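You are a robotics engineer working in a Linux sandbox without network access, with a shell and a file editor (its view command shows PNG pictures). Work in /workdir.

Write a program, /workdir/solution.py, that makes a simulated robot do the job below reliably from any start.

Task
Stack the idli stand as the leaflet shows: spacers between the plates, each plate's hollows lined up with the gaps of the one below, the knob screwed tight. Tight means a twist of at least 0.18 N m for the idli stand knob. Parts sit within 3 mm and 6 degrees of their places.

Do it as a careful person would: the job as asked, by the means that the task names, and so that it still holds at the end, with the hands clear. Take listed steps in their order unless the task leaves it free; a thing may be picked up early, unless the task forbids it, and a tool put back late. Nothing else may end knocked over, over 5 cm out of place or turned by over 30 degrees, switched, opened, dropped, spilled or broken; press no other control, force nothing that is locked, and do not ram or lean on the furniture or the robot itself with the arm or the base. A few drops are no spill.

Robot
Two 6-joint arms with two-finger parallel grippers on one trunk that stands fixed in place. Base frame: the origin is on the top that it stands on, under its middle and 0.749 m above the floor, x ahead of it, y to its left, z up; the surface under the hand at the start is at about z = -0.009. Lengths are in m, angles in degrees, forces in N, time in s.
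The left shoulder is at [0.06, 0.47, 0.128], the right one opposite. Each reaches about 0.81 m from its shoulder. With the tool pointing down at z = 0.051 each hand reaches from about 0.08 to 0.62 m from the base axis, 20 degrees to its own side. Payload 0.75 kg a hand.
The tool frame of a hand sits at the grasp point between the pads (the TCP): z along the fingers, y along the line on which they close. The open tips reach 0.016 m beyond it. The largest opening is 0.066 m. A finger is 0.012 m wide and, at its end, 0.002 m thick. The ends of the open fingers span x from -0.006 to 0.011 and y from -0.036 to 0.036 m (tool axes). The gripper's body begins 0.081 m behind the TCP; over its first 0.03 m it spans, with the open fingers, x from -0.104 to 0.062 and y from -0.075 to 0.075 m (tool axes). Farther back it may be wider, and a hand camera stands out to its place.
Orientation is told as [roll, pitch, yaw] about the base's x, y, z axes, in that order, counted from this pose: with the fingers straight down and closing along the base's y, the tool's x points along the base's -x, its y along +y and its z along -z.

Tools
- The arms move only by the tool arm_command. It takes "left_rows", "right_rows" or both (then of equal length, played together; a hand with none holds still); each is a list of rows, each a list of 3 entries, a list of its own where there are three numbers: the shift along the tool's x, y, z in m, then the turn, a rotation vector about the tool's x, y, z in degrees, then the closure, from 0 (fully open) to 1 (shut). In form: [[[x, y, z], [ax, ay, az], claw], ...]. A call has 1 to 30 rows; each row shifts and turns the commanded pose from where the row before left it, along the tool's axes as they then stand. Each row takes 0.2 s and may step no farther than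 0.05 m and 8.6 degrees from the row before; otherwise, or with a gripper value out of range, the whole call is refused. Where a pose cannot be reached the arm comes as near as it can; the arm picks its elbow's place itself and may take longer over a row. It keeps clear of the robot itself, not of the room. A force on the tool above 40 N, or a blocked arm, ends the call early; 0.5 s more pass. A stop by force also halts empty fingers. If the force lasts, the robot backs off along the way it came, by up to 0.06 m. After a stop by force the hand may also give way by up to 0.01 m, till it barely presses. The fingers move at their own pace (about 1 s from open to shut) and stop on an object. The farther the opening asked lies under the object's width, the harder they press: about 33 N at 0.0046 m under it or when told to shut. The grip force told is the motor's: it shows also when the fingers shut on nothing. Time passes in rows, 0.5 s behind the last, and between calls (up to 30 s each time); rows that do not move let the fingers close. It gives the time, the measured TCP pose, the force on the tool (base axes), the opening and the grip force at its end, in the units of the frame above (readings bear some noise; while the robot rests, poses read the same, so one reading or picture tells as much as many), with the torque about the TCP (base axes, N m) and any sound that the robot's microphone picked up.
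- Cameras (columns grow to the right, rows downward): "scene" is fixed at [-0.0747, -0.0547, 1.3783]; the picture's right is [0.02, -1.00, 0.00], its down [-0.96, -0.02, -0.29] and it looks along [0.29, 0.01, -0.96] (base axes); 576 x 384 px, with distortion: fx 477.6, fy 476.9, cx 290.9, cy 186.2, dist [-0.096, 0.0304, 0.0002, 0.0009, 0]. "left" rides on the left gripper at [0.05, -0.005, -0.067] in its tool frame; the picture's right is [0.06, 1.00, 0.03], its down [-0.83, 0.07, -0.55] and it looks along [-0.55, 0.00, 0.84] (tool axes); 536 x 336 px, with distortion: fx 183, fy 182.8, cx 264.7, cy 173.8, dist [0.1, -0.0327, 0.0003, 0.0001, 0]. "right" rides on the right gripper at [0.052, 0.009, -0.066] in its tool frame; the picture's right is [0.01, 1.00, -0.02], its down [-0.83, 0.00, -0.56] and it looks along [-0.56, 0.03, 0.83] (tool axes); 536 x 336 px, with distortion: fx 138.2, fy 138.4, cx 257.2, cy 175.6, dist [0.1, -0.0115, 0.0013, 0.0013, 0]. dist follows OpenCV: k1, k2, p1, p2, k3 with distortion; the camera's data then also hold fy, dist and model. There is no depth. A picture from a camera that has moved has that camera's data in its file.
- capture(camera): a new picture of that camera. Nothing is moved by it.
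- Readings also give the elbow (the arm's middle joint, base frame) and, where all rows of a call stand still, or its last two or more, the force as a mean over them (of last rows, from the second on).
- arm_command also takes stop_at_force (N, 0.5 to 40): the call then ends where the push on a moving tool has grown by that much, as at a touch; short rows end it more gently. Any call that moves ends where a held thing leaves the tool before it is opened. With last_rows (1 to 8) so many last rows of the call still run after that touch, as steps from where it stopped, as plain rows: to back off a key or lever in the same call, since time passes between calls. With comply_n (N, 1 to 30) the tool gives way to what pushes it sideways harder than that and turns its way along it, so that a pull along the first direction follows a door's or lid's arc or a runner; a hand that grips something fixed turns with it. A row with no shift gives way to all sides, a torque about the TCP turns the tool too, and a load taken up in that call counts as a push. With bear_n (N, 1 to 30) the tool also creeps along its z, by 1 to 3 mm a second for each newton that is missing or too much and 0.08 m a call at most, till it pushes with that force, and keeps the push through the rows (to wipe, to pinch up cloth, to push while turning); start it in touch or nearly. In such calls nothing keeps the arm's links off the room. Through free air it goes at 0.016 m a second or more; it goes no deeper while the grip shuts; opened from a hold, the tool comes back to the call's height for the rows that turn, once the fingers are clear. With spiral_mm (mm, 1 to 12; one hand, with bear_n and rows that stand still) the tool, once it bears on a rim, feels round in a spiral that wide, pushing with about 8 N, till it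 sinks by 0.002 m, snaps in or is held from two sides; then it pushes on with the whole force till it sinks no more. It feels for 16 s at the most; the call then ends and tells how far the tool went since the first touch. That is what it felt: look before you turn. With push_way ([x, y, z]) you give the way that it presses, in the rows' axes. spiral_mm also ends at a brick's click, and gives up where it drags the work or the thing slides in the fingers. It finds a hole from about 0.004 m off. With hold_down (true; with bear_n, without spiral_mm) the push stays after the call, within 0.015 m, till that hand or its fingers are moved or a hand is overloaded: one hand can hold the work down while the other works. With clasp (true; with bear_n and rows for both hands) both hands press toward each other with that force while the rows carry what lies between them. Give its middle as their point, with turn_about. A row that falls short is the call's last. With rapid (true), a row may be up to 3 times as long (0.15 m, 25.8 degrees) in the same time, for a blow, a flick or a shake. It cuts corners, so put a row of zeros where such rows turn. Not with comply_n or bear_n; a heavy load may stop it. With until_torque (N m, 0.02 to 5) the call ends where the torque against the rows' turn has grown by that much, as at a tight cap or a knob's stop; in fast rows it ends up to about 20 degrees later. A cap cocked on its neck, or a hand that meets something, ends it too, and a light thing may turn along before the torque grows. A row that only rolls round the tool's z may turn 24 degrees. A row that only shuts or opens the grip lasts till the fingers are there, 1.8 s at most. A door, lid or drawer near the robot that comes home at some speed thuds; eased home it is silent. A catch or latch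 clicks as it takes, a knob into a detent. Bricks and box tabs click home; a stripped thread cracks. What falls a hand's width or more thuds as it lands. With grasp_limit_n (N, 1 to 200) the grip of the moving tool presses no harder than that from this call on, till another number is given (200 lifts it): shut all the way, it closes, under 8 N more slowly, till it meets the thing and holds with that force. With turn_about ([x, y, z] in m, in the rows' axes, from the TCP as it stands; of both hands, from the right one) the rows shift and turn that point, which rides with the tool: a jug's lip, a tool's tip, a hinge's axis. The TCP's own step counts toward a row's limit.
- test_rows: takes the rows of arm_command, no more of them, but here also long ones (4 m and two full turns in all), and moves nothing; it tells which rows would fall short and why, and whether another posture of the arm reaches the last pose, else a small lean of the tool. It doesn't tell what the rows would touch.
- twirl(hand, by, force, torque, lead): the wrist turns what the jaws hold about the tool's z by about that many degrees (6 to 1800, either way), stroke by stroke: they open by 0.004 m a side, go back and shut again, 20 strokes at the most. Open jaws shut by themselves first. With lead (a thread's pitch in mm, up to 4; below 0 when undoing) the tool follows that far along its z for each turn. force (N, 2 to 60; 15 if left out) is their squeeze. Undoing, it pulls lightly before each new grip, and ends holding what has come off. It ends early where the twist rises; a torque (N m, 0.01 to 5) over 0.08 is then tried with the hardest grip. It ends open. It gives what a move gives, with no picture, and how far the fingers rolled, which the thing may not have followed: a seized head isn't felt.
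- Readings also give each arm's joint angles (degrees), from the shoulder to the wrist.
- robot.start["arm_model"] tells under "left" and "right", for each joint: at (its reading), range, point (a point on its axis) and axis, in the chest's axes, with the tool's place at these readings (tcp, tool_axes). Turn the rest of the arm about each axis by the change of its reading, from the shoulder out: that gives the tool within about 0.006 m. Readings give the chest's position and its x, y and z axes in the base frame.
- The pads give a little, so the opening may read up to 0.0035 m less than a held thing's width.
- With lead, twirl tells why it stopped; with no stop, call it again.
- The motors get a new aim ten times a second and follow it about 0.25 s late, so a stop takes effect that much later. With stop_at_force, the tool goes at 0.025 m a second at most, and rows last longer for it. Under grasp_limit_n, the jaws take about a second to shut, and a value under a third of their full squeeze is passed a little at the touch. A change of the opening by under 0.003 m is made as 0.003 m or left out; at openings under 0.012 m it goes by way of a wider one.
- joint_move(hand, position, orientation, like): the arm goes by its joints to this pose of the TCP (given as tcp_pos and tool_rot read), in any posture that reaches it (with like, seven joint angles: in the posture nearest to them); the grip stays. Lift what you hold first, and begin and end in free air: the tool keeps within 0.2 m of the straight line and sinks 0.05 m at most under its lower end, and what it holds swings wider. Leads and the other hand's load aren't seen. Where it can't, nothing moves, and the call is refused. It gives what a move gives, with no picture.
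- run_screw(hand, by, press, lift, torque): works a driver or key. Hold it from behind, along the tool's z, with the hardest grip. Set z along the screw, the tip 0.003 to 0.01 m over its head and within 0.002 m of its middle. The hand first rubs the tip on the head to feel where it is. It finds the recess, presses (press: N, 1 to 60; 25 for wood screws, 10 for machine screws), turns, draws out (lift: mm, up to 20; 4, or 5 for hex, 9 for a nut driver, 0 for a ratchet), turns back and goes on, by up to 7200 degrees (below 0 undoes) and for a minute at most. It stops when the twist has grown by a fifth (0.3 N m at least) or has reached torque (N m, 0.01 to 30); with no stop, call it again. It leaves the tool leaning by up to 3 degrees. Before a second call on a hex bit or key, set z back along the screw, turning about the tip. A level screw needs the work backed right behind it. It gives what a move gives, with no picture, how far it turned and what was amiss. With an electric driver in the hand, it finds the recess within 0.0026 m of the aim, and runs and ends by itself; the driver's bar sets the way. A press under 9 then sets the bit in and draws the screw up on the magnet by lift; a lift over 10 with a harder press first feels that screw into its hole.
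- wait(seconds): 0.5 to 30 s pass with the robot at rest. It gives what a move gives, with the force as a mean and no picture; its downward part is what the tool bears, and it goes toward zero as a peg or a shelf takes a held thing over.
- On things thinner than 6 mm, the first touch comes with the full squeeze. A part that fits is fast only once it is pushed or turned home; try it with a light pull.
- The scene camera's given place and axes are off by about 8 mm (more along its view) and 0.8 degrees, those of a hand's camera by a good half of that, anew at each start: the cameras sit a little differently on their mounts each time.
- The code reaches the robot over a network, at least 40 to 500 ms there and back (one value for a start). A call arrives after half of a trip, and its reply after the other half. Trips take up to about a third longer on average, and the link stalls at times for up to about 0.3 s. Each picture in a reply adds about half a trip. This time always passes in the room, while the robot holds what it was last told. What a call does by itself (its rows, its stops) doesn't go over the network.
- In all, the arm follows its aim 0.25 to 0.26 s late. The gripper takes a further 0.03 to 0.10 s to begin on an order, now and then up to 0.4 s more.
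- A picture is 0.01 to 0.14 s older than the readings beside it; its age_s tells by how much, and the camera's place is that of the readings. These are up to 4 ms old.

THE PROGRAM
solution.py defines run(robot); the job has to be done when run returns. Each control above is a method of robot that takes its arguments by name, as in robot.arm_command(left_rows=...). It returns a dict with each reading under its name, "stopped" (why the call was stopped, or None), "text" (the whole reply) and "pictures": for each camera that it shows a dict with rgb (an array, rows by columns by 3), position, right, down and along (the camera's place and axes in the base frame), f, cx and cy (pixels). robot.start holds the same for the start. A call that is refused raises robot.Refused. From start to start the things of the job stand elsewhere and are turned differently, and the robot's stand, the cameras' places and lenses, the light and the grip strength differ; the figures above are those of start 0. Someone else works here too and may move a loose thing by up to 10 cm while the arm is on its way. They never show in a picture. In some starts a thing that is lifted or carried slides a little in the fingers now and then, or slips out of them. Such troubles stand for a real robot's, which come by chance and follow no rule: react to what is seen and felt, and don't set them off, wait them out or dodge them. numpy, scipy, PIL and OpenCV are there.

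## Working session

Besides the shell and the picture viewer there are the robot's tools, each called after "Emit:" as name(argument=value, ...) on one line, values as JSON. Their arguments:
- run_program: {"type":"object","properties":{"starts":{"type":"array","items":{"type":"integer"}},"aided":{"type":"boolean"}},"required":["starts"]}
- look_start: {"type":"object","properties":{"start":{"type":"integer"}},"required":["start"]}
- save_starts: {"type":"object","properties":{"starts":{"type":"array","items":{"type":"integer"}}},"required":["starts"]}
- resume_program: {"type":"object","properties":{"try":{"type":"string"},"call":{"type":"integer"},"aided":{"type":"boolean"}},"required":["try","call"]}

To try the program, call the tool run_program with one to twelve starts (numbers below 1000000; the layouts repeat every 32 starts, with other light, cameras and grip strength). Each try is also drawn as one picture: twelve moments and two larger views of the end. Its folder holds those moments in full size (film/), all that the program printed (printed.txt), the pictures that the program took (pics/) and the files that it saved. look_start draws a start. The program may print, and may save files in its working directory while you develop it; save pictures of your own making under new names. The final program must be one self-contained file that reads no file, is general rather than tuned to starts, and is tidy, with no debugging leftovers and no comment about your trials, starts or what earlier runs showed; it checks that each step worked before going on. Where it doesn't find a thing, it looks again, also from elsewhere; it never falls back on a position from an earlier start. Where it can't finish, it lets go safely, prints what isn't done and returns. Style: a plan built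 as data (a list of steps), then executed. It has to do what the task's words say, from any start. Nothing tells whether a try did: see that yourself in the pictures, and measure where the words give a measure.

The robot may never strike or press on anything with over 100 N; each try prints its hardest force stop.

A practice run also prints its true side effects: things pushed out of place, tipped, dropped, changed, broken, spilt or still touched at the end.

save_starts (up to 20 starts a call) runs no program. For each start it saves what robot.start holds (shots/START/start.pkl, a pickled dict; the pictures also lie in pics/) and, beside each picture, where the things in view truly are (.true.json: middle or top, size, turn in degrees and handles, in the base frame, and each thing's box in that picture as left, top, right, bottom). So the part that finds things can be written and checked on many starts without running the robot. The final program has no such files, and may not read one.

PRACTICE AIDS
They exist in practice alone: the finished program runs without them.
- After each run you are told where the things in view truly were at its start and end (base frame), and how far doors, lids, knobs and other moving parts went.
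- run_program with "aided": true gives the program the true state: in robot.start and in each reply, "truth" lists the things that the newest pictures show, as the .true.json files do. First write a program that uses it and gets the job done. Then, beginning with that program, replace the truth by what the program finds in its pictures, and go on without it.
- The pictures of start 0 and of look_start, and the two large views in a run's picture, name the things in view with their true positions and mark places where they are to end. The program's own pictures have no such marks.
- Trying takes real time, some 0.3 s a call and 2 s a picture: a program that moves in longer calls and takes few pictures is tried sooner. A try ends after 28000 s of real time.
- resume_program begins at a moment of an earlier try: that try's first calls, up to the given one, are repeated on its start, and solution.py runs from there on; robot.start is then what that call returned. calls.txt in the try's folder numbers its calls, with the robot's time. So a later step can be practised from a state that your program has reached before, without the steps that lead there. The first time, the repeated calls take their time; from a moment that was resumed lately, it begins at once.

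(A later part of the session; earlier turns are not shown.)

```bash
cd /workdir && cat src/p4_parts.py; cat dev/sum.py; cat dev/trace.py | head -70
```

```text
# ---------------------------------------------------------------- parts from close by

@dataclass(eq=False)
class Outline:
    """A closed line on a part, and the picture channel in which it shows as an edge."""
    points: callable
    channel: callable
    noise: float
    either_way: bool = False
    gripped: bool = False


def bore_outline(seen, scale):
    """What shows of a bore's dark inside behind its chamfered mouth."""
    eye, deep = seen.inverse().p, ring(24, BORE_R, -MOUTH_DEPTH) * scale
    flat = deep + (eye - deep) * deep[0, 2] / (deep[0, 2] - eye[2])
    return seen(flat * np.minimum(1, MOUTH_R * scale / np.linalg.norm(flat, axis=1, keepdims=True)))


def knob_outline(seen, scale):
    """The head's upper edge on the far side; on the near side its lower edge, or the boss's if that shows."""
    eye, points = seen.inverse().p, ring(48, KNOB_R, -KNOB_DOME_H)
    toward = unit(eye * [1, 1, 0])
    near = points @ toward
    points[near > 0.003, 2] = -KNOB_HEAD_H
    boss = np.sqrt(np.maximum(BOSS_R ** 2 - KNOB_R ** 2 + near ** 2, 0))
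    shows = (near > 0) & (boss > 0.002) & ((near - boss) * eye[2] < (KNOB_H - KNOB_HEAD_H) * (eye @ toward - KNOB_R))
    points[shows] += (boss - near)[shows, None] * toward + (KNOB_HEAD_H - KNOB_H) * UP
    return seen(points * scale)


def fixed(points):
    return lambda seen, scale: seen(points * scale)


BORE = Outline(bore_outline, lambda view: -60 * np.log(view.bright + 30), 0.7, gripped=True)
HUB = Outline(fixed(ring(36, HUB_R)), lambda view: view.steel, 0.5, gripped=True)
RING = Outline(fixed(ring(36, SPACER_R)), lambda view: view.steel, 0.5, gripped=True)
HEAD = Outline(knob_outline, lambda view: -0.45 * view.bright - 75 * view.tint, 1.5)
RIM = Outline(fixed(ring(72, PLATE_R, RIM_H - PLATE_H)), lambda view: view.steel, 1.5)
HOLLOWS = [Outline(fixed(ring(36, HOLLOW_R) + middle), lambda view: view.grey, 1.5, either_way=True)
           for middle in ring(8, HOLLOW_OUT, HOLLOW_H - PLATE_H)[1::2]]


def fit_outlines(view, outlines, guess, spread, start=None):
    """The pose near `guess` in which the outlines lie on edges, and the share of each that does."""
    to_camera, scale = view.pose.inverse(), view.model.scale
    images = [outline.channel(view) for outline in outlines]
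    x = np.zeros(6) if start is None else np.r_[start.p - guess.p, rotvec(start.R @ guess.R.T)]

    def drawn(x):
        return [outline.points(to_camera @ guess.nudged(x), scale) for outline in outlines]

    def misses(x):
        return [edges.misses(view.pixels(points)) / outline.noise for outline, edges, points in zip(outlines, found, drawn(x))]

    for reach in (4, 2.5, 1.5, 1.5):
        found = [loop_edges(image, view.pixels(points), max(1.6, reach * outline.noise), 4, outline.either_way)
                 .only(view.shows(view.pose(points)) | outline.gripped) for outline, image, points in zip(outlines, images, drawn(x))]
        x, _ = solve(lambda x: soften(np.concatenate(misses(x)), reach / 2), x, spread)
    shown = [(view.shows(view.pose(points)) | outline.gripped).sum() for outline, points in zip(outlines, drawn(x))]
    return guess.nudged(x), np.array([(np.abs(m) < 1).sum() for m in misses(x)]) / np.maximum(shown, 12)


def creases(cylinders, eye):
    """Points on those edges of stacked cylinders (radius, top, bottom) that show from `eye`, and the edges' directions."""
    points, directions = [], []
    for radius, top, bottom in cylinders:
        points += [ring(24, radius, top), ring(24, radius, bottom)]
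        directions += [np.cross(UP, ring(24))] * 2
        for side in (-1, 1) if gap(eye, (0, 0)) > 4 * radius else ():
            angle = np.arctan2(eye[1], eye[0]) + side * np.arccos(radius / gap(eye, (0, 0)))
            points.append(radius * rot_z(angle)[:, 0] + np.linspace(top, bottom, 7)[1:-1, None] * UP)
            directions.append(np.tile(UP, (5, 1)))
    points, directions, (radii, tops, bottoms) = np.vstack(points), np.vstack(directions), cylinders.T
    rays = points[:, None] + unit(eye - points)[:, None] * np.geomspace(0.001, 0.03, 12)[:, None]
    depth = np.minimum(radii - np.linalg.norm(rays[..., :2], axis=2, keepdims=True),
                       np.minimum(tops - rays[..., 2:], rays[..., 2:] - bottoms))
    shown = depth.max((1, 2)) < 0.0002
    return points[shown], directions[shown]


def match_shape(views, kind, top, shifts):
    """How well at best the part's edges lie on the pictures' when `top` is shifted in these ways, and that pose."""
    score = 0
    for view in views:
        points, directions = creases(np.array(kind.cylinders) * view.model.scale, top.inverse()(view.pose.p))
        uv, middle = view.project(top(points)), top(points.mean(0))
        along = unit(view.project(top(points + 1e-4 * directions)) - uv) @ [1, -1j]
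        cells = np.rint(uv + (view.project(middle + shifts) - view.project(middle))[:, None]).astype(int)
        grain = (view.grain * view.clear).flat[np.ravel_multi_index((cells[..., 1], cells[..., 0]), view.grain.shape, 'clip')]
        score = score - (grain @ along ** 2).real / len(uv) / len(views)
    return score.max(), top.shifted(shifts[score.argmax()])


def find_fallen(views, kind, places):
    """How well a small part shows that lies, on any of its faces, on one of these places, and its pose."""
    found, middle, close = [], places.mean(0), box(*[(-0.002, 0.002, 9)] * 3)
    for tilt, turns in [(0, 1), (90 * DEG, 40)] + [(180 * DEG, 1)] * (kind is KNOB):
        rest = kind.height / 2 * abs(np.cos(tilt)) + kind.radius * np.sin(tilt)
        for R in (rot(tilt * axis) for axis in ring(turns)):
            top = Pose(middle + (rest * UP + kind.height / 2 * R[:, 2]) * views[0].model.scale, R)
            _, top = match_shape(views, kind, top, places - middle)
            found.append(match_shape(views, kind, top, close))
    return max(found, key=lambda match: match[0])


def find_bore(view, guess, half):
    """`guess` shifted onto the round dark patch within `half` of it that stands out most."""
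    step = BORE_R / 8
    points, uv, _ = view.flatten(guess, half + BORE_R + 0.005, step)
    dark = sample(BORE.channel(view), uv)
    score = blur(dark, 3) - np.sort(around(blur(dark, 1), (BORE_R + 0.004) / step, 12), 0)[4:10].mean(0)
    score[np.linalg.norm(points - guess.p, axis=2) > half] = -np.inf
    return Pose(points[np.unravel_index(score.argmax(), score.shape)], guess.R)


def plate_turn(view, top):
    """The turn of `top` about its axis that brings the hollows' outlines onto the picture's edges."""
    relief = blur(np.hypot(*np.gradient(blur(view.grey, 0.7))), 1.2)
    relief = relief / (relief + 4) - blur(relief / (relief + 4), 6)
    to_camera = view.pose.inverse()

    def match(turn):
        points = np.vstack([outline.points(to_camera @ top @ turn, view.model.scale) for outline in HOLLOWS])
        return (sample(relief, view.pixels(points)) * view.shows(view.pose(points))).sum()

    return max((upright((0, 0), 0, angle * DEG) for angle in range(-45, 45)), key=match)


def fit_part(view, outlines, guess, spread, start=None):
    """The pose of the middle of a part's top; None if the picture does not bear it out."""
    pose, shares = fit_outlines(view, outlines, guess, spread, start)
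    if RIM in outlines:
        turn = plate_turn(view, pose)
        pose, shares = fit_outlines(view, outlines + HOLLOWS, guess @ turn, spread, pose @ turn)
    return pose if shares.mean() > 0.4 else None


@dataclass(eq=False)
class Kind:
    """A kind of part: its size, how it is gripped and how it is recognised."""
    name: str
    count: int
    radius: float
    height: float
    neck: float  # radius where the fingers take it
    depth: float  # how far under its top the pads' middle lies
    outlines: list
    cylinders: list  # radius, top and bottom of each, counted from its top

    def hold(self, lean=LEAN):
        """The pose of its top in the tool's axes, when it is gripped by a hand that leans so."""
        R = tool_pose((0, 0), 0, 0, lean).R.T
        return Pose(np.array([PAD_X if lean else 0, 0, TIP - 0.005]) + self.depth * R[:, 2], R)

    def grasp(self, top, heading, lean=LEAN):
        return upright(top, top[2], heading) @ self.hold(lean).inverse()

    @property
    def opening(self):
        return 2 * self.neck + 0.016

    def locate(self, view, guess, half, spread):
        if BORE in self.outlines:
            start = find_bore(view, guess, half)
        else:
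            _, start = match_shape([view], self, guess, box((-half, half, 51), (-half, half, 51), (0, 0, 1)))
        return fit_part(view, self.outlines, guess, spread, start)


PLATE = Kind('plate', 4, PLATE_R, PLATE_H, HUB_R, 0.0018, [BORE, HUB, RIM], [])
SPACER = Kind('spacer', 3, SPACER_R, SPACER_H, SPACER_R, 0.0035, [BORE, RING],
              [(SPACER_R, 0, -SPACER_H), (BORE_R, 0, -SPACER_H)])
KNOB = Kind('knob', 1, KNOB_R, KNOB_H, KNOB_R, 0.008, [HEAD],
            [(KNOB_R, -KNOB_DOME_H, -KNOB_HEAD_H), (BOSS_R, 0.001 - KNOB_HEAD_H, -KNOB_H)])


@dataclass(eq=False)
class Part:
    kind: Kind
    top: Pose

    middle = property(lambda self: self.top(-self.kind.height / 2 * UP))
    fallen = property(lambda self: self.top.tilt > 3 * DEG or self.top.p[2] > self.kind.height + 0.008)


def find_rod(views, near, heights, half, step=0.0002):
    """Where both sides of an upright rod show as edges in all views, and how clearly they do."""
    scale = views[0].model.scale
    radii = np.where(heights > (ROD_H - THREAD_H) * scale, THREAD_R, ROD_R) * scale
    places = np.mgrid[-half:half:step, -half:half:step].reshape(2, -1).T + near
    offsets = np.arange(-2 * half, 2 * half, step)
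    scores = []
    for view in views:
        rays, ahead = places - view.pose.p[:2], near - view.pose.p[:2]
        across = unit(np.array([-ahead[1], ahead[0], 0]))
        both = 1
        for side in (-1, 1):
            points = np.r_[near, 0] + (offsets[:, None] + side * radii)[..., None] * across + heights[:, None] * UP
            uv = view.project(points)
            per_cell = np.linalg.norm(uv[-1] - uv[0], axis=1).mean() / len(uv)
            colour = np.log(np.stack([sample(channel, uv) for channel in view.rgb.transpose(2, 0, 1)], -1) + 30)
            slope = np.linalg.norm(ndimage.gaussian_filter(colour, (0.6 / per_cell, 2.5, 0), (1, 0, 0)), axis=2) / per_cell
            both = both * slope / (slope + 0.08) * view.shows(points)
        scores.append(np.interp(rays @ across[:2] * (ahead @ ahead) / (rays @ ahead), offsets, np.sqrt(both).mean(1)))
    best = np.sum(scores, 0).argmax()
    return places[best], np.min(scores, 0)[best]


# ---------------------------------------------------------------- the board from above

CELL = 0.002


def flat_views(views, channel, height, margin):
    """Each view's channel laid on one level grid, with how much each of its cells counts."""
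    eyes = np.array([view.pose.p[:2] for view in views])
    plane = upright((eyes.min(0) + eyes.max(0)) / 2, height)
    half = np.ptp(eyes, axis=0) / 2 + 1.2 * max(view.pose.p[2] for view in views)
    for view in views:
        points, uv, seen = view.flatten(plane, half, CELL)
        seen = ndimage.distance_transform_edt(seen) * CELL > margin
        nearness = (0.3 / np.linalg.norm(points - view.pose.p, axis=2)) ** 4
        yield points, blur(sample(channel(view), uv), 0.6), seen * nearness


def find_discs(views, channel, radius, height):
    """Scores and places of level discs that stand out in `channel`, best first."""
    total = weights = 0
    for points, light, weight in flat_views(views, channel, height, radius):
        contrast = sum(around(light, (radius - band) / CELL, 12) - around(light, (radius + band + 0.001) / CELL, 12)
                       for band in (0.002, 0.003 + radius / 10)) / 2
        total = total + weight * np.sort(np.clip(contrast, 0, 1), 0)[1:7].mean(0)
        weights = weights + weight
    score = blur(total / (weights + 0.1), 0.8)
    return [(score[i, j], points[i, j]) for i, j in peaks(score, 0.2, int(2 * radius / CELL))]


def find_board(views):
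    """The blue board's turn, and how far ahead its near and far edges lie."""
    grids, blues, weights = map(np.array, zip(*flat_views(views, lambda view: view.blue, 0.0, 0.006)))
    slopes = (np.array(np.gradient(blues, axis=(1, 2))) * weights).sum(1) / (weights.sum(0) + 0.3)
    strong = np.linalg.norm(slopes, axis=0) > 0.02
    places, slopes = grids[0][strong], slopes[:, strong]

    def profile(yaw):
        ahead = rot_z(yaw)[:, 0]
        return ndimage.gaussian_filter1d(np.histogram(places @ ahead, 2000, (-1, 1), weights=ahead[:2] @ slopes)[0], 1.5)

    yaw = max(np.arange(-45, 45, 0.2) * DEG, key=lambda yaw: np.ptp(profile(yaw)))
    return yaw, np.array([profile(yaw).argmax(), profile(yaw).argmin()]) / 1000 - 1


def find_parts(views):
    """Loose parts that the views show, each with a score that is higher the surer it is."""
    scale, found = views[0].model.scale, []
    for view in views:
        for seen in find_plates(view, upright(view.tool.p, SHEET_H * scale), 0.25, scale):
            if seen.pose.tilt < 3 * DEG and abs(seen.pose.p[2] - SHEET_H) < 0.006:
                found.append((1.05 + seen.support, Part(PLATE, upright(seen.pose.p, PLATE_H * scale, seen.pose.yaw))))
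    for kind, channel in ((SPACER, lambda view: np.log(view.steel + 15) / 2 - 0.7 * view.tint),
                          (KNOB, lambda view: -0.6 * np.log(view.bright + 15) - 0.85 * view.tint)):
        for score, place in find_discs(views, channel, kind.radius * scale, min(kind.height, 0.018) * scale):
            found.append((score, Part(kind, upright(place, kind.height * scale))))
    return found


def find_leaning_plates(views, rod):
    """Plates, with their scores, that lie on other parts or lean against the stand."""
    scale, found = views[0].model.scale, []
    slopes = [(Pose(np.r_[rod, PLATE_R * np.sin(tilt)] + 0.11 * out, rot(tilt * np.cross(UP, out))), 0.11)
              for tilt in np.array([22, 36, 50, 64]) * DEG for out in ring(12)]
    for view in views:
        for plane, half in slopes + [(upright(view.tool.p, z), 0.25) for z in (0.005, 0.02, 0.035)]:
            for seen in find_plates(view, plane, half, scale, 10):
                if seen.support > 0.45:
                    found.append((1 + seen.support, Part(PLATE, seen.pose @ upright((0, 0), (PLATE_H - SHEET_H) * scale))))
    return found


"""sum.py RUN : one block per start with troubles and the last fits"""
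import sys,glob,re
for d in sorted(glob.glob('/workdir/runs/%s_*'%sys.argv[1])):
    L=open(d+'/trace.txt').read().split('\n')
    print(d.split('/')[-1], 'relay',sum('> put_down' in l for l in L),'lineup',sum('> grip_on_rod' in l for l in L),'retry',sum('< sight_held' in l for l in L)-sum('> thread' in l for l in L))
    for l in L:
        if l.startswith('!') or 'Error' in l: print('     ',l[:160])
def _f(x):
    if isinstance(x, Pose): return '<%s y%.1f t%.1f>' % ((x.p * 1000).round(1), x.yaw / DEG, x.tilt / DEG)
    if isinstance(x, Part): return x.kind.name + _f(x.top)
    if isinstance(x, Grasp): return '%s %s score %.1f askew %.0f lean %.0f reach %.2f' % (x.arm.side, _f(x.part), x.score, (x.heading - x.arm.bearing(x.part.top.p)) / DEG, x.lean / DEG, gap(x.arm.shoulder, x.part.top.p))
    if isinstance(x, Kind): return x.name
    if isinstance(x, Arm): return x.side
    if isinstance(x, (float, np.floating)): return '%.4g' % x
    if isinstance(x, (tuple, list)): return '(' + ', '.join(map(_f, x)) + ')'
    if isinstance(x, (np.ndarray, str, int, type(None), np.bool_)): return str(x)
    return '.'
def _truth():
    T = next((e['truth'] for e in _LOG[::-1] if e['kind'] == 'pic'), None) or []
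    return ' '.join('%s%s%d/%s' % (t['name'].split()[-1][:2], (np.array(t['centre']) * 1000).round().astype(int), t['yaw'], t.get('tilt')) for t in T if t['centre'][2] > 0.035 and t['name'].split()[-1] in ('plate', 'spacer', 'knob', 'foot'))
def _wrap(owner, name, before=False, after=None):
    f = owner[name] if isinstance(owner, dict) else getattr(owner, name, None)
    if f is None: return
    def _g(*a, **k):
        if before: _p('>', name, _f(a[1:]), 't', _T[0])
        try: r = f(*a, **k)
        except Trouble as e:
            if not hasattr(e, 'seen'): e.seen = 1; _p('! TROUBLE in', name, e)
            raise
        if after: _p('  <', name, after(a, r))
        return r
    if isinstance(owner, dict): owner[name] = _g
    else: setattr(owner, name, _g)
for _n in 'add pick put_down set_upright search_plates thread tighten take_stock make_safe feel_for_lost_part grip_on_rod'.split(): _wrap(Bench, _n, True)
_wrap(Bench, 'calibrate', True, lambda a, r: 'x %s edges %s' % (a[0].arm.model.x.round(3), a[0].edges))
_wrap(Bench, 'list_parts', False, lambda a, r: _f(a[0].loose))
_wrap(Bench, 'sight_held', False, lambda a, r: _f(a[0].held.top.p * 1000) + ' TRUE ' + _truth())
_wrap(Bench, 'sight_top_plate', False, lambda a, r: _f(r) + ' want z %.1f' % (1000 * a[0].level(2 * a[0].stacked.count(PLATE) - 1)) + ' TRUE ' + _truth())
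_wrap(globals(), 'fit_outlines', False, lambda a, r: _f(r[0]) + ' d%s %s' % (((r[0].p - a[2].p) * 1000).round(1), r[1].round(1)))
_wrap(globals(), 'find_rod', False, lambda a, r: '%s d%s %.2f' % ((r[0] * 1000).round(1), ((r[0] - a[1]) * 1000).round(1), r[1]))
_add = Bench.sight_top_plate
def _save(self, *a):
    r = _add(self, *a)
    state = dict(stacked=[k.name for k in self.stacked], loose=[(p.kind.name, p.top.p, p.top.R) for p in self.loose], side=self.arm.side,
                 other={k: v for k, v in vars(self).items() if k not in ('arms', 'arm', 'loose', 'stacked', 'sighted', 'held', 'screw')},
                 arms=[dict(x=m.model.x, w=(m.model.to_work.p, m.model.to_work.R), aim=(m.aim.p, m.aim.R), claw=m.claw) for m in self.arms], start=dict(self.arm.robot.start))
    _pickle.dump(state, open('state%d.pkl' % len(self.stacked), 'wb')); _p('  STATE', len(self.stacked), 't', _T[0])
    return r
Bench.sight_top_plate = _save
_wrap(globals(), 'find_fallen', False, lambda a, r: _f(r) + ' views %d' % len(a[0]))
```

Emit:
run_program(starts=[100,101,102,103], aided=true)

```text
start 100: the program ran to its end; ended at 1547 s after 1062 calls; force stops 0; side effects: none; picture: runs/030_start100/film.png
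truly, at the start (base frame, m): idli plate middle [0.228, 0.264, 0.016], turned 131.0 degrees; steel spacer middle [0.19, 0.135, 0.011], turned 143.0 degrees; idli plate middle [0.367, -0.171, 0.016], turned -156.0 degrees; steel spacer middle [0.193, 0.061, 0.011], turned 130.0 degrees; idli plate middle [0.351, 0.146, 0.016], turned 109.0 degrees; steel spacer middle [0.202, -0.136, 0.011], turned -170.0 degrees; idli plate middle [0.252, -0.313, 0.016], turned -9.0 degrees; idli stand knob middle [0.21, -0.211, 0.017], turned 47.0 degrees; idli stand foot middle [0.262, -0.032, 0.091], turned -86.0 degrees; blue work board middle [0.299, -0.029, 0.002], turned -86.0 degrees; idli stand leaflet middle [0.573, -0.01, 0.129], turned -86.0 degrees; steel liner middle [0.602, -0.354, 0.026], turned -86.0 degrees
truly, at the end (base frame, m): idli plate middle [0.261, -0.031, 0.044], turned 95.0 degrees; idli plate middle [0.261, -0.031, 0.117], turned -175.0 degrees; idli plate middle [0.261, -0.031, 0.08], turned 50.0 degrees; idli plate middle [0.261, -0.031, 0.153], turned 49.0 degrees; idli stand knob middle [0.176, -0.169, 0.02], turned 132.0 degrees; green checked napkin middle [0.233, -0.64, 0.011], its own corners [[0.344, -0.657, -0.006], [0.316, -0.559, -0.006], [0.141, -0.637, -0.006], [0.258, -0.754, -0.004]], 29% lying open; steel liner middle [0.602, -0.354, 0.026], turned -86.0 degrees; red chapati box middle [0.591, -0.615, 0.024], turned -86.0 degrees
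stack spacer 1: stopped in row 6 (left hand): the held thing left the tool; the commanded pose is now the measured one
stack plate 2: INJECTED at [  4.   6. 240.]
stack spacer 3: INJECTED at [ -72. -104.  195.]
put the knob on: INJECTED at [ -64. -177.  237.]
put the knob on: no hand can take the fallen knob
put the knob on: no hand can take the fallen knob
put the knob on: no hand can take the fallen knob
put the knob on: no hand can take the fallen knob
put the knob on: no hand can take the fallen knob
Not done: put the knob on, tighten the knob, inspect the stand

start 101: the program ran to its end; ended at 1534 s after 771 calls; force stops 0; side effects: none; picture: runs/030_start101/film.png
truly, at the start (base frame, m): idli plate middle [0.249, 0.216, 0.015], turned -43.0 degrees; steel spacer middle [0.193, 0.088, 0.01], turned 47.0 degrees; idli plate middle [0.414, -0.231, 0.015], turned 41.0 degrees; steel spacer middle [0.221, 0.021, 0.01], turned -81.0 degrees; idli plate middle [0.379, 0.066, 0.015], turned -173.0 degrees; steel spacer middle [0.249, -0.194, 0.01], turned 150.0 degrees; idli plate middle [0.286, -0.363, 0.015], turned 31.0 degrees; idli stand knob middle [0.233, -0.259, 0.015], turned 25.0 degrees; idli stand foot middle [0.288, -0.092, 0.091], turned -87.0 degrees; blue work board middle [0.325, -0.09, 0.001], turned -87.0 degrees; idli stand leaflet middle [0.599, -0.073, 0.123], turned -87.0 degrees; steel liner middle [0.626, -0.417, 0.026], turned -87.0 degrees
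truly, at the end (base frame, m): idli plate middle [0.249, 0.215, 0.015], turned -43.0 degrees; idli plate middle [0.287, -0.093, 0.08], turned 50.0 degrees; idli plate middle [0.286, -0.093, 0.043], turned -176.0 degrees; idli plate middle [0.287, -0.093, 0.117], turned 95.0 degrees; idli stand knob middle [0.233, -0.259, 0.015], turned 25.0 degrees; green checked napkin middle [0.254, -0.7, 0.01], its own corners [[0.364, -0.718, -0.008], [0.338, -0.62, -0.008], [0.162, -0.696, -0.008], [0.278, -0.814, -0.005]], 29% lying open; steel liner middle [0.626, -0.417, 0.026], turned -87.0 degrees
stack spacer 2: INJECTED at [ -5.  19. 246.]
feel along the rod: the fingers did not close on the spacer
stack spacer 3: no spacer is found that a hand can take
stack spacer 3: no spacer is found that a hand can take
stack spacer 3: no spacer is found that a hand can take
stack spacer 3: no spacer is found that a hand can take
stack spacer 3: no spacer is found that a hand can take
stack spacer 3: no spacer is found that a hand can take
Not done: stack spacer 3, stack plate 4, line up plate 4, put the knob on, tighten the knob, inspect the stand

start 102: the program ran to its end; ended at 617 s after 412 calls; force stops 0; side effects: none; picture: runs/030_start102/film.png
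truly, at the start (base frame, m): idli plate middle [0.309, 0.181, 0.019], turned -91.0 degrees; steel spacer middle [0.265, 0.03, 0.014], turned 178.0 degrees; idli plate middle [0.412, -0.273, 0.019], turned 121.0 degrees; steel spacer middle [0.246, -0.01, 0.014], turned -179.0 degrees; idli plate middle [0.411, 0.025, 0.019], turned -121.0 degrees; steel spacer middle [0.23, -0.232, 0.014], turned 103.0 degrees; idli plate middle [0.263, -0.403, 0.019], turned -8.0 degrees; idli stand knob middle [0.227, -0.291, 0.02], turned 160.0 degrees; idli stand foot middle [0.309, -0.117, 0.094], turned -93.0 degrees; blue work board middle [0.346, -0.119, 0.006], turned -93.0 degrees; steel liner middle [0.609, -0.476, 0.027], turned -93.0 degrees; idli stand leaflet middle [0.619, -0.131, 0.121], turned -93.0 degrees; red chapati box middle [0.568, -0.734, 0.025], turned -93.0 degrees
truly, at the end (base frame, m): idli plate middle [0.309, 0.181, 0.019], turned -91.0 degrees; steel spacer middle [0.31, -0.118, 0.066], turned -147.0 degrees; idli plate middle [0.365, -0.21, 0.04], turned 145.0 degrees; steel spacer middle [0.246, -0.01, 0.014], turned -179.0 degrees; idli plate middle [0.31, -0.118, 0.048], turned -99.0 degrees; steel spacer middle [0.23, -0.232, 0.014], turned 103.0 degrees; idli plate middle [0.263, -0.403, 0.019], turned -8.0 degrees; idli stand knob middle [0.227, -0.291, 0.02], turned 160.0 degrees; green checked napkin middle [0.209, -0.717, 0.015], its own corners [[0.317, -0.747, -0.003], [0.302, -0.646, -0.003], [0.119, -0.704, -0.003], [0.221, -0.833, 0.0]], 29% lying open; steel liner middle [0.609, -0.476, 0.027], turned -93.0 degrees; idli stand foot middle [0.31, -0.118, 0.094], turned -93.0 degrees; blue work board middle [0.346, -0.119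, 0.006], turned -93.0 degrees; red chapati box middle [0.568, -0.734, 0.025], turned -93.0 degrees
stack plate 2: INJECTED at [ 25. -42. 245.]
stack plate 2: no hand can take the fallen plate
stack plate 2: no hand can take the fallen plate
stack plate 2: no hand can take the fallen plate
stack plate 2: no hand can take the fallen plate
stack plate 2: no hand can take the fallen plate
Not done: stack plate 2, line up plate 2, stack spacer 2, stack plate 3, line up plate 3, stack spacer 3, stack plate 4, line up plate 4, put the knob on, tighten the knob, inspect the stand

start 103: the program ran to its end; ended at 1239 s after 916 calls; force stops 0; side effects: none; picture: runs/030_start103/film.png
truly, at the start (base frame, m): idli plate middle [0.337, 0.263, 0.023], turned 25.0 degrees; steel spacer middle [0.276, 0.133, 0.018], turned -120.0 degrees; idli plate middle [0.405, -0.216, 0.023], turned -65.0 degrees; steel spacer middle [0.27, 0.063, 0.018], turned 121.0 degrees; idli plate middle [0.45, 0.073, 0.023], turned -43.0 degrees; steel spacer middle [0.234, -0.177, 0.018], turned -58.0 degrees; idli plate middle [0.269, -0.385, 0.023], turned 108.0 degrees; idli stand knob middle [0.239, -0.248, 0.024], turned -162.0 degrees; idli stand foot middle [0.32, -0.061, 0.104], turned -95.0 degrees; blue work board middle [0.36, -0.064, 0.008], turned -95.0 degrees; idli stand leaflet middle [0.634, -0.089, 0.135], turned -95.0 degrees
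truly, at the end (base frame, m): idli plate middle [0.319, -0.06, 0.17], turned 129.0 degrees; idli plate middle [0.319, -0.061, 0.053], turned -6.0 degrees; idli plate middle [0.32, -0.062, 0.092], turned -50.0 degrees; idli plate middle [0.32, -0.061, 0.131], turned 175.0 degrees; idli stand knob middle [0.245, -0.256, 0.028], turned -152.0 degrees; green checked napkin middle [0.197, -0.656, 0.017], its own corners [[0.303, -0.691, 0.0], [0.292, -0.59, 0.0], [0.107, -0.639, 0.0], [0.203, -0.773, 0.002]], 29% lying open; steel liner middle [0.607, -0.433, 0.034], turned -95.0 degrees; red chapati box middle [0.554, -0.69, 0.032], turned -95.0 degrees
stack spacer 3: INJECTED at [-50. -86. 252.]
stack plate 4: INJECTED at [ -1.   1. 237.]
put the knob on: INJECTED at [ -65. -202.   65.]
put the knob on: the knob does not lie as it was seen
put the knob on: the knob does not lie as it was seen
put the knob on: the knob does not lie as it was seen
put the knob on: the knob does not lie as it was seen
put the knob on: the knob does not lie as it was seen
Not done: put the knob on, tighten the knob, inspect the stand
```

```bash
cd /workdir && for s in 100 101 102 103; do echo "== $s"; grep -v "^      m" runs/030_start$s/trace.txt | grep "^!\|set_upright\|find_fallen\|put_down\|grip_on\|search_pl" | cut -c1-200 | awk '!/find_fallen/ || (n++<14)' | head -32; done
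```

```text
== 100
! TROUBLE in pick stopped in row 6 (left hand): the held thing left the tool; the commanded pose is now the measured one
! LIES []
  < find_fallen (0.7453, <[-62.3  96.6  10.8] y0.0 t0.0>) views 3
  < find_fallen (0.7641, <[-66.8 -98.9  10.8] y0.0 t0.0>) views 3
  < find_fallen (0.7602, <[-61.8 176.1  12.3] y0.0 t0.0>) views 3
! TROUBLE in thread INJECTED at [  4.   6. 240.]
! LIES [('plate', [0.263, -0.031, 0.045], 4), ('spacer', [0.263, -0.031, 0.063], 4), ('plate', [0.331, 0.051, 0.037], 24)]
> set_upright (plate<[78.1 80.8 43.4] y-25.5 t23.7>) t 476.0
> put_down (left plate<[-63.3 210.   23.5] y0.0 t0.0> score 1.8 askew -32 lean 30 reach 0.31) t 509.9
> grip_on_rod (plate, 0.05165, 0.1769) t 602.3
! TROUBLE in thread INJECTED at [ -72. -104.  195.]
! LIES []
  < find_fallen (0.7446, <[ -67.9 -100.3   10.8] y0.0 t0.0>) views 3
! TROUBLE in thread INJECTED at [ -64. -177.  237.]
! LIES [('knob', [0.224, -0.323, 0.017], 180)]
  < find_fallen (0.5516, <[ -58.  -286.9    0.5] y0.0 t180.0>) views 3
> set_upright (knob<[ -58.  -286.9    0.5] y0.0 t180.0>) t 1100.3
> put_down (right knob<[ -79.8 -135.    24.2] y0.0 t0.0> score 1.8 askew -32 lean 40 reach 0.32) t 1116.8
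  < find_fallen (0.4783, <[ -84.9 -121.7   13. ] y0.0 t90.0>) views 3
> set_upright (knob<[ -84.9 -121.7   13. ] y0.0 t90.0>) t 1209.5
! TROUBLE in set_upright no hand can take the fallen knob
! LIES [('knob', [0.176, -0.169, 0.02], 90)]
  < find_fallen (0.4362, <[ -84.7 -121.6   13.5] y0.0 t90.0>) views 3
> set_upright (knob<[ -84.7 -121.6   13.5] y0.0 t90.0>) t 1291.0
! TROUBLE in set_upright no hand can take the fallen knob
! LIES [('knob', [0.176, -0.169, 0.02], 90)]
  < find_fallen (0.4503, <[ -84.7 -121.7   13.5] y0.0 t90.0>) views 3
> set_upright (knob<[ -84.7 -121.7   13.5] y0.0 t90.0>) t 1372.5
! TROUBLE in set_upright no hand can take the fallen knob
! LIES [('knob', [0.176, -0.169, 0.02], 90)]
  < find_fallen (0.4779, <[ -85.1 -121.7   14. ] y0.0 t90.0>) views 3
> set_upright (knob<[ -85.1 -121.7   14. ] y0.0 t90.0>) t 1456.3
== 101
! TROUBLE in thread INJECTED at [ -5.  19. 246.]
! LIES [('plate', [0.288, -0.092, 0.081], 4), ('spacer', [0.265, -0.027, 0.084], 4)]
  < find_fallen (0.736, <[-44.2 -98.7  11.4] y0.0 t0.0>) views 3
> search_plates (spacer) t 511.1
  < find_fallen (0.2532, <[ 55.6 -28.   92.2] y0.0 t90.0>) views 3
  < find_fallen (0.2738, <[31.5 14.8 88.2] y0.0 t90.0>) views 3
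  < find_fallen (0.3855, <[-19.6  64.4  90.5] y0.0 t0.0>) views 3
  < find_fallen (0.3212, <[-20.7  63.1  90.5] y0.0 t0.0>) views 3
  < find_fallen (0.2521, <[-77.9   8.5  88.7] y0.0 t90.0>) views 3
  < find_fallen (0.2286, <[-23.1 -30.9  88.2] y0.0 t90.0>) views 3
  < find_fallen (0.2135, <[  4.5 -42.9  88.2] y0.0 t90.0>) views 3
  < find_fallen (0.2597, <[ 55.8 -28.2  92.2] y0.0 t90.0>) views 3
  < find_fallen (0.2566, <[ 33.2 337.6  26.1] y0.0 t90.0>) views 3
  < find_fallen (0.2831, <[ -0.3 317.4  23.6] y0.0 t90.0>) views 3
  < find_fallen (0.1813, <[ -5.4 329.5  27.1] y0.0 t90.0>) views 3
  < find_fallen (0.1876, <[-53.6 315.7  23.6] y0.0 t90.0>) views 3
  < find_fallen (0.1911, <[-53.4 314.   23.6] y0.0 t90.0>) views 3
> grip_on_rod (spacer, 0.102) t 584.5
! TROUBLE in grip_on_rod the fingers did not close on the spacer
! LIES [('plate', [0.287, -0.093, 0.08], 2), ('plate', [0.287, -0.093, 0.117], 2)]
> search_plates (spacer) t 813.0
! TROUBLE in add no spacer is found that a hand can take
! LIES [('plate', [0.287, -0.093, 0.08], 2), ('plate', [0.287, -0.093, 0.117], 2)]
> search_plates (spacer) t 943.2
! TROUBLE in add no spacer is found that a hand can take
! LIES [('plate', [0.287, -0.093, 0.08], 2), ('plate', [0.287, -0.093, 0.117], 2)]
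> search_plates (spacer) t 1073.2
! TROUBLE in add no spacer is found that a hand can take
! LIES [('plate', [0.287, -0.093, 0.08], 2), ('plate', [0.287, -0.093, 0.117], 2)]
> search_plates (spacer) t 1202.6
! TROUBLE in add no spacer is found that a hand can take
! LIES [('plate', [0.287, -0.093, 0.08], 2), ('plate', [0.287, -0.093, 0.117], 2)]
== 102
! TROUBLE in thread INJECTED at [ 25. -42. 245.]
! LIES [('spacer', [0.31, -0.118, 0.066], 4), ('plate', [0.365, -0.21, 0.04], 23), ('plate', [0.31, -0.118, 0.048], 4)]
> set_upright (plate<[ 61.6 -94.1  42.8] y145.3 t23.5>) t 299.3
! TROUBLE in set_upright no hand can take the fallen plate
! LIES [('spacer', [0.31, -0.118, 0.066], 4), ('plate', [0.365, -0.21, 0.04], 23), ('plate', [0.31, -0.118, 0.048], 4)]
> set_upright (plate<[ 61.8 -94.   43. ] y-124.7 t23.9>) t 370.8
! TROUBLE in set_upright no hand can take the fallen plate
! LIES [('spacer', [0.31, -0.118, 0.066], 4), ('plate', [0.365, -0.21, 0.04], 23), ('plate', [0.31, -0.118, 0.048], 4)]
> set_upright (plate<[ 61.7 -94.7  43.4] y145.3 t23.5>) t 446.8
! TROUBLE in set_upright no hand can take the fallen plate
! LIES [('spacer', [0.31, -0.118, 0.066], 4), ('plate', [0.365, -0.21, 0.04], 23), ('plate', [0.31, -0.118, 0.048], 4)]
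> set_upright (plate<[ 62.2 -94.2  42.6] y-124.7 t23.7>) t 518.5
! TROUBLE in set_upright no hand can take the fallen plate
! LIES [('spacer', [0.31, -0.118, 0.066], 4), ('plate', [0.365, -0.21, 0.04], 23), ('plate', [0.31, -0.118, 0.048], 4)]
> set_upright (plate<[ 61.6 -94.5  42.7] y55.3 t23.5>) t 599.4
! TROUBLE in set_upright no hand can take the fallen plate
== 103
! TROUBLE in thread INJECTED at [-50. -86. 252.]
! LIES []
  < find_fallen (0.7616, <[ -72.1 -125.2   11.7] y0.0 t0.0>) views 3
> put_down (left plate<[-69.9 195.   25.2] y0.0 t0.0> score 3.8 askew -40 lean 30 reach 0.39) t 561.5
! TROUBLE in thread INJECTED at [ -1.   1. 237.]
! LIES [('plate', [0.204, 0.12, 0.012], 177)]
! TROUBLE in pick INJECTED at [ -65. -202.   65.]
! LIES [('plate', [0.319, -0.06, 0.17], 180), ('knob', [0.245, -0.256, 0.028], 53)]
  < find_fallen (0.3684, <[ -57.6 -201.3   13.9] y0.0 t0.0>) views 3
! TROUBLE in pick the knob does not lie as it was seen
! LIES [('plate', [0.319, -0.06, 0.17], 180), ('knob', [0.245, -0.256, 0.028], 53)]
  < find_fallen (0.3876, <[ -56.7 -200.7   12.4] y0.0 t0.0>) views 3
! TROUBLE in pick the knob does not lie as it was seen
! LIES [('plate', [0.319, -0.06, 0.17], 180), ('knob', [0.245, -0.256, 0.028], 53)]
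  < find_fallen (0.3873, <[ -57.3 -201.8   14.4] y0.0 t0.0>) views 3
! TROUBLE in pick the knob does not lie as it was seen
! LIES [('plate', [0.319, -0.06, 0.17], 180), ('knob', [0.245, -0.256, 0.028], 53)]
  < find_fallen (0.3602, <[ -57.5 -201.6   12.4] y0.0 t0.0>) views 3
! TROUBLE in pick the knob does not lie as it was seen
! LIES [('plate', [0.319, -0.06, 0.17], 180), ('knob', [0.245, -0.256, 0.028], 53)]
  < find_fallen (0.369, <[ -57.5 -201.8   13.4] y0.0 t0.0>) views 3
! TROUBLE in pick the knob does not lie as it was seen
```

```bash
cd /workdir && cat src/p1_geom.py; cat dev/hook.py dev/mkres.py dev/pics.py dev/load.py
```

```text
"""Stack the idli stand: plates and spacers onto the rod, then the knob, screwed tight.

Each hand first calibrates its camera on its own fingers and its joints on the plates.
Parts are then taken by a leaning hand, so that the rod can pass beside the gripper's
body, and are led all the way down the rod. Every step is checked in a picture.
"""
import itertools
from dataclasses import dataclass, replace

import cv2
import numpy as np
from scipy import ndimage
from scipy.optimize import approx_fprime, least_squares

# Shapes of the parts at scale 1 (m). The scale itself is measured in each run.
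PLATE_R, PLATE_H, SHEET_H, RIM_H = 0.0811, 0.0243, 0.0129, 0.0148
HOLLOW_R, HOLLOW_OUT, HOLLOW_H = 0.03, 0.0473, 0.0131
HUB_R, SPACER_R, SPACER_H = 0.0107, 0.0109, 0.0132
BORE_R, MOUTH_R, MOUTH_DEPTH = 0.00425, 0.0053, 0.0015
KNOB_R, KNOB_H, KNOB_DOME_H, KNOB_HEAD_H, BOSS_R = 0.015, 0.025, 0.0022, 0.0169, 0.0102
KNOB_LEAD_IN, PITCH = 0.0075, 0.00115
FOOT_R, FOOT_EDGE_H, SEAT_H = 0.0573, 0.009, 0.029
ROD_R, ROD_H, THREAD_R, THREAD_H = 0.0034, 0.179, 0.0039, 0.022

# The gripper (m): its opening, and where the fingertips are along the tool's z and x.
FULL_OPENING, TIP, PAD_X = 0.066, 0.016, 0.003

JOINT_STIFFNESS = 265, 227  # of shoulder and elbow (N m per rad)

TRAVEL = 0.25  # height over the board (m) at which a hand and its load clear the rod
LET_GO = 0.002  # height over its seat (m) at which a part is let go
TOUCH = 6.5  # downward push (N) that the joints' friction alone does not explain
PRESS, TWIST = 18, 0.24  # push that keeps the stand from spinning (N), twist given to the knob (N m)

UP = np.array([0.0, 0.0, 1.0])
DEG = np.pi / 180
LEAN = 30 * DEG


class Trouble(Exception):
    """A step did not work out."""


# ---------------------------------------------------------------- geometry

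def rot(vector):
    return cv2.Rodrigues(np.asarray(vector, float))[0]


def rotvec(matrix):
    v = np.array([matrix[2, 1] - matrix[1, 2], matrix[0, 2] - matrix[2, 0], matrix[1, 0] - matrix[0, 1]]) / 2
    sine = np.linalg.norm(v)
    return v * np.arctan2(sine, (np.trace(matrix) - 1) / 2) / max(sine, 1e-12)


def rot_y(a):
    c, s = np.cos(a), np.sin(a)
    return np.array([[c, 0, s], [0, 1, 0], [-s, 0, c]])


def rot_z(a):
    c, s = np.cos(a), np.sin(a)
    return np.array([[c, -s, 0], [s, c, 0], [0, 0, 1]])


def wrap(a, period=2 * np.pi):
    return (a + period / 2) % period - period / 2


def unit(v):
    return v / np.maximum(np.linalg.norm(v, axis=-1, keepdims=True), 1e-12)


def gap(a, b):
    """Level distance between two places."""
    return float(np.hypot(a[0] - b[0], a[1] - b[1]))


def ring(n, radius=1.0, height=0.0):
    a = np.arange(n) * 2 * np.pi / n
    return np.c_[radius * np.cos(a), radius * np.sin(a), np.full(n, height)]


@dataclass
class Pose:
    p: np.ndarray
    R: np.ndarray

    def __matmul__(self, other):
        return Pose(self.p + self.R @ other.p, self.R @ other.R)

    def __call__(self, points):
        return np.asarray(points) @ self.R.T + self.p

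    def inverse(self):
        return Pose(-self.R.T @ self.p, self.R.T)

    def shifted(self, by):
        return Pose(self.p + by, self.R)

    def nudged(self, x):
        """Shifted by x[:3] and turned about its own origin by x[3:6]."""
        return Pose(self.p + x[:3], rot(x[3:6]) @ self.R)

    @property
    def yaw(self):
        return np.arctan2(self.R[1, 0] - self.R[0, 1], self.R[0, 0] + self.R[1, 1])

    @property
    def tilt(self):
        return np.arccos(np.clip(self.R[2, 2], -1, 1))


def upright(xy, z, yaw=0.0):
    return Pose(np.array([xy[0], xy[1], z]), rot_z(yaw))


def tool_pose(xy, z, heading, lean):
    """Fingers down, then swung by `lean` toward the direction `heading`."""
    return Pose(np.array([xy[0], xy[1], z]), rot_z(heading) @ rot_y(np.pi - lean))


def soften(residuals, width):
    """Residuals whose squares grow only slowly beyond `width`."""
    return np.sign(residuals) * width * np.sqrt(np.log1p((residuals / width) ** 2))


def solve(residuals, start, spread, mean=0.0):
    """Least squares under a Gaussian prior; gives the values and their covariance."""
    def errors(z):
        return np.r_[residuals(mean + (z - 1) * spread), z - 1]

    result = least_squares(errors, (start - mean) / spread + 1, lambda z: approx_fprime(z, errors, 1e-5),
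                           method='lm', xtol=1e-5, ftol=1e-5)
    covariance = np.linalg.inv(result.jac.T @ result.jac) * np.outer(spread, spread)
    return mean + (result.x - 1) * spread, covariance


class Chain:
    """Kinematics of one arm: waist, shoulder, elbow and a roll-pitch-roll wrist."""

    def __init__(self, model, chest):
        shoulder, elbow, wrist = np.array(model['point'])[[1, 3, 5]]
        self.shoulder = shoulder + chest
        self.upper = np.linalg.norm(elbow - shoulder)
        self.fore = np.linalg.norm(wrist - elbow)
        self.hand = np.linalg.norm(model['tcp'] - wrist)
        outward = np.cross(model['axis'][1], UP)
        self.crook = np.arctan2((elbow - shoulder) @ outward, (elbow - shoulder)[2]) - model['at'][1] * DEG
        self.low, self.high = np.array(model['range'])[[0, 1, 3, 4, 5, 6]].T * DEG

    def links(self, q):
        """The elbow's and the wrist's frames and the tool's pose."""
        waist = rot_z(q[0])
        elbow = Pose(self.shoulder + self.upper * (waist @ rot_y(q[1] + self.crook))[:, 2],
                     waist @ rot_y(q[1] + q[2]))
        wrist = Pose(elbow.p + self.fore * elbow.R[:, 2], elbow.R @ rot_z(q[3]))
        R = wrist.R @ rot_y(q[4]) @ rot_z(q[5])
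        return elbow, wrist, Pose(wrist.p + self.hand * R[:, 2], R)

    def forward(self, q):
        return self.links(q)[2]

    def inverse(self, pose):
        """Joints for a pose; beyond reach the elbow comes out straight."""
        w = pose.p - self.hand * pose.R[:, 2] - self.shoulder
        bend = np.arccos(np.clip((w @ w - self.upper ** 2 - self.fore ** 2) / (2 * self.upper * self.fore), -1, 1))
        rise = np.arctan2(self.fore * np.sin(bend), self.upper + self.fore * np.cos(bend))
        q = [np.arctan2(w[1], w[0]), np.arctan2(np.hypot(w[0], w[1]), w[2]) - rise - self.crook, bend + self.crook]
        M = (rot_z(q[0]) @ rot_y(q[1] + q[2])).T @ pose.R
        return np.array(q + [np.arctan2(M[1, 2], M[0, 2]), np.arccos(np.clip(M[2, 2], -1, 1)),
                             np.arctan2(M[2, 1], -M[2, 0])])

    def ease(self, q):
        """Angle left to the joints' ends, to a straight elbow and to a straight wrist."""
        return min((q - self.low).min(), (self.high - q).min(), q[2] - self.crook - 20 * DEG, q[4] - 12 * DEG)

    def levers(self, q):
        """Lever arms of the hand's weight about the six joints."""
        elbow, wrist, tool = self.links(q)
        mass = tool([-0.024, 0.0, -0.09])
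        joints = ((self.shoulder, elbow.R[:, 1]), (elbow.p, elbow.R[:, 1]),
                  (wrist.p, wrist.R[:, 2]), (wrist.p, wrist.R[:, 1]))
        return np.array([0] + [a[1] * (mass[0] - p[0]) - a[0] * (mass[1] - p[1]) for p, a in joints] + [0])




# ---- development hook
import pickle as _pickle, time as _time, traceback as _tb, sys as _sys
np.set_printoptions(precision=4, suppress=True, linewidth=220)
_LOG = []; _T = [0]; _OUT = open('trace.txt', 'w')
def _p(*a): print(*a, file=_OUT, flush=True)
_print = print
def print(*a, **k):
    _print(*a, **k)
    if 'file' not in k: _print('PRINT', *a, file=_OUT, flush=True)
_run = run
_note = Arm.note
def _by(n=4):
    f, o = _sys._getframe(2), []
    while f and len(o) < n:
        if not f.f_code.co_name.startswith('_'): o.append(f.f_code.co_name)
        f = f.f_back
    return '/'.join(o[::-1])
def _hlook(self):
    r = self.robot.capture(camera=self.side)
    _LOG.append(dict(kind='pic', side=self.side, pic=r['pictures'][self.side], truth=r.get('truth'), opening=self.opening, x=self.model.x.copy(), w=(self.model.to_work.p, self.model.to_work.R), t=_T[0], by=_by()))
    _p('   [pic %d %s call %d]' % (sum(e['kind'] == 'pic' for e in _LOG) - 1, _by(1), len(_LOG) - 2))
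    return View(r['pictures'][self.side], self.model, self.opening)
def _hnote(self, r):
    _note(self, r); _T[0] = r['t']
    _LOG.append(dict(kind='move', side=self.side, r={k: v for k, v in r.items() if k != 'pictures'}, aim=(self.aim.p, self.aim.R), x=self.model.x.copy(), by=_by(5)))
    _p('      m', self.side[0], _by(4)[:-5], r['t'], (self.pose.p * 1000).round(1), 'lead', ((self.wish.p - self.pose.p) * 1000).round(1), 'F', r[self.side + '_wrist_force'], 'M', self.twist, 'op', self.opening, r.get('stopped') or '', {k: v for k, v in r.items() if not k.startswith(('left_', 'right_', 'chest', 'left joints', 'right joints')) and k not in ('t', 'text', 'truth', 'pictures', 'stopped')} or '', 'OUT OF REACH' * ('out of reach' in r.get('text', '')))
Arm.look, Arm.note = _hlook, _hnote
def run(robot):
    try:
        _run(robot)
    except Exception:
        _p(_tb.format_exc()); _print(_tb.format_exc()[-150:])
    finally:
        _pickle.dump(dict(log=_LOG, start=dict(robot.start)), open('log.pkl', 'wb'))
# mkres.py RUN N body.py : experiment that resumes from stateN.pkl
import sys,pickle,base64,zlib,os
st=pickle.load(open(f'/workdir/runs/{sys.argv[1]}/state{sys.argv[2]}.pkl','rb'))
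for p in st['start']['pictures'].values(): p['rgb']=None
src=open('/workdir/dev/hook.py').read().replace('_run = run\n','')
open('/workdir/solution.py','w').write(''.join(open('/workdir/src/'+f).read() for f in sorted(os.listdir('/workdir/src')) if f.endswith('.py'))+src+open('/workdir/dev/trace.py').read()+f'''
import base64, zlib
_S = _pickle.loads(zlib.decompress(base64.b64decode({base64.b64encode(zlib.compress(pickle.dumps(st)))!r})))
class _Wrap:
    def __init__(s, robot, start): s._r, s.start = robot, start
    def __getattr__(s, k): return getattr(s._r, k)
def _run(robot):
    b = Bench(_Wrap(robot, _S['start'])); K = {{k.name: k for k in (PLATE, SPACER, KNOB)}}
    vars(b).update(_S['other']); b.stacked = [K[n] for n in _S['stacked']]; b.loose = [Part(K[n], Pose(p, R)) for n, p, R in _S['loose']]
    for a, d in zip(b.arms, _S['arms']):
        a.model.x, a.model.to_work, a.aim, a.claw = d['x'], Pose(*d['w']), Pose(*d['aim']), d['claw']; a.note(robot.wait(seconds=0.5))
        if a.side == _S['side']: b.arm = a
    experiment(b, robot)
'''+open(sys.argv[3]).read())
exec(open('/workdir/dev/load.py').read())
import argparse
ap = argparse.ArgumentParser(); ap.add_argument('run'); ap.add_argument('k', type=int, nargs='+'); ap.add_argument('-c', type=int, default=3); ap.add_argument('-s', type=float, default=1); ap.add_argument('-g', type=float, default=1); ap.add_argument('--crop', type=lambda s: [int(x) for x in s.split(',')]); ap.add_argument('-t', default=None)
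a = ap.parse_args(); st, P, Mv = load(a.run); ims = []
for k in a.k:
    im = P[k]['pic']['rgb'][:, :, ::-1].copy(); o = a.crop or (0, 0)
    cv2.putText(im, str(k), (o[0] + 3, o[1] + 12), 0, 0.45, (0, 255, 255), 1); ims.append(im)
    if a.t: print(k, P[k]['t'], [(t['name'], t['centre'], t['yaw'], t.get('tilt')) for t in P[k]['truth'] or [] if a.t in t['name']])
mont(ims, a.c, a.s, gamma=a.g, crop=a.crop)
import glob, pickle, sys, time, json
sys.path.insert(0, '/workdir/dev')
from mont import mont
for _f in sorted(glob.glob('/workdir/src/p*.py')): exec(compile(open(_f).read(), _f, 'exec'))
np.set_printoptions(precision=4, suppress=True, linewidth=200)
def model_of(start, h):
    return Model(Chain(start['arm_model'][h], np.array(start['chest position'])), read_pose(start, h).inverse() @ camera_pose(start['pictures'][h]))
def load(run):
    d = pickle.load(open(glob.glob(f'/workdir/runs/{run}/log.pkl')[-1], 'rb'))
    return d['start'], [e for e in d['log'] if e['kind'] == 'pic'], [e for e in d['log'] if e['kind'] == 'move']
def view_of(st, e):
    M = model_of(st, e['side']); M.x = e['x']; M.to_work = Pose(*e['w']) if 'w' in e else M.to_work; return View(e['pic'], M, e['opening'])
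def bgr(v): return v.rgb[:, :, ::-1].astype(np.uint8).copy()
def draw(v, outlines, pose, im=None, z=1, col=(0,0,255)):
    im = cv2.resize(bgr(v), None, fx=z, fy=z, interpolation=cv2.INTER_CUBIC) if im is None else im
    for o in outlines:
        for u in v.pixels(o.points(v.pose.inverse() @ pose, v.model.scale)): cv2.circle(im, tuple(np.round((u + .5) * z - .5).astype(int)), 1, col, -1)
    return im
```

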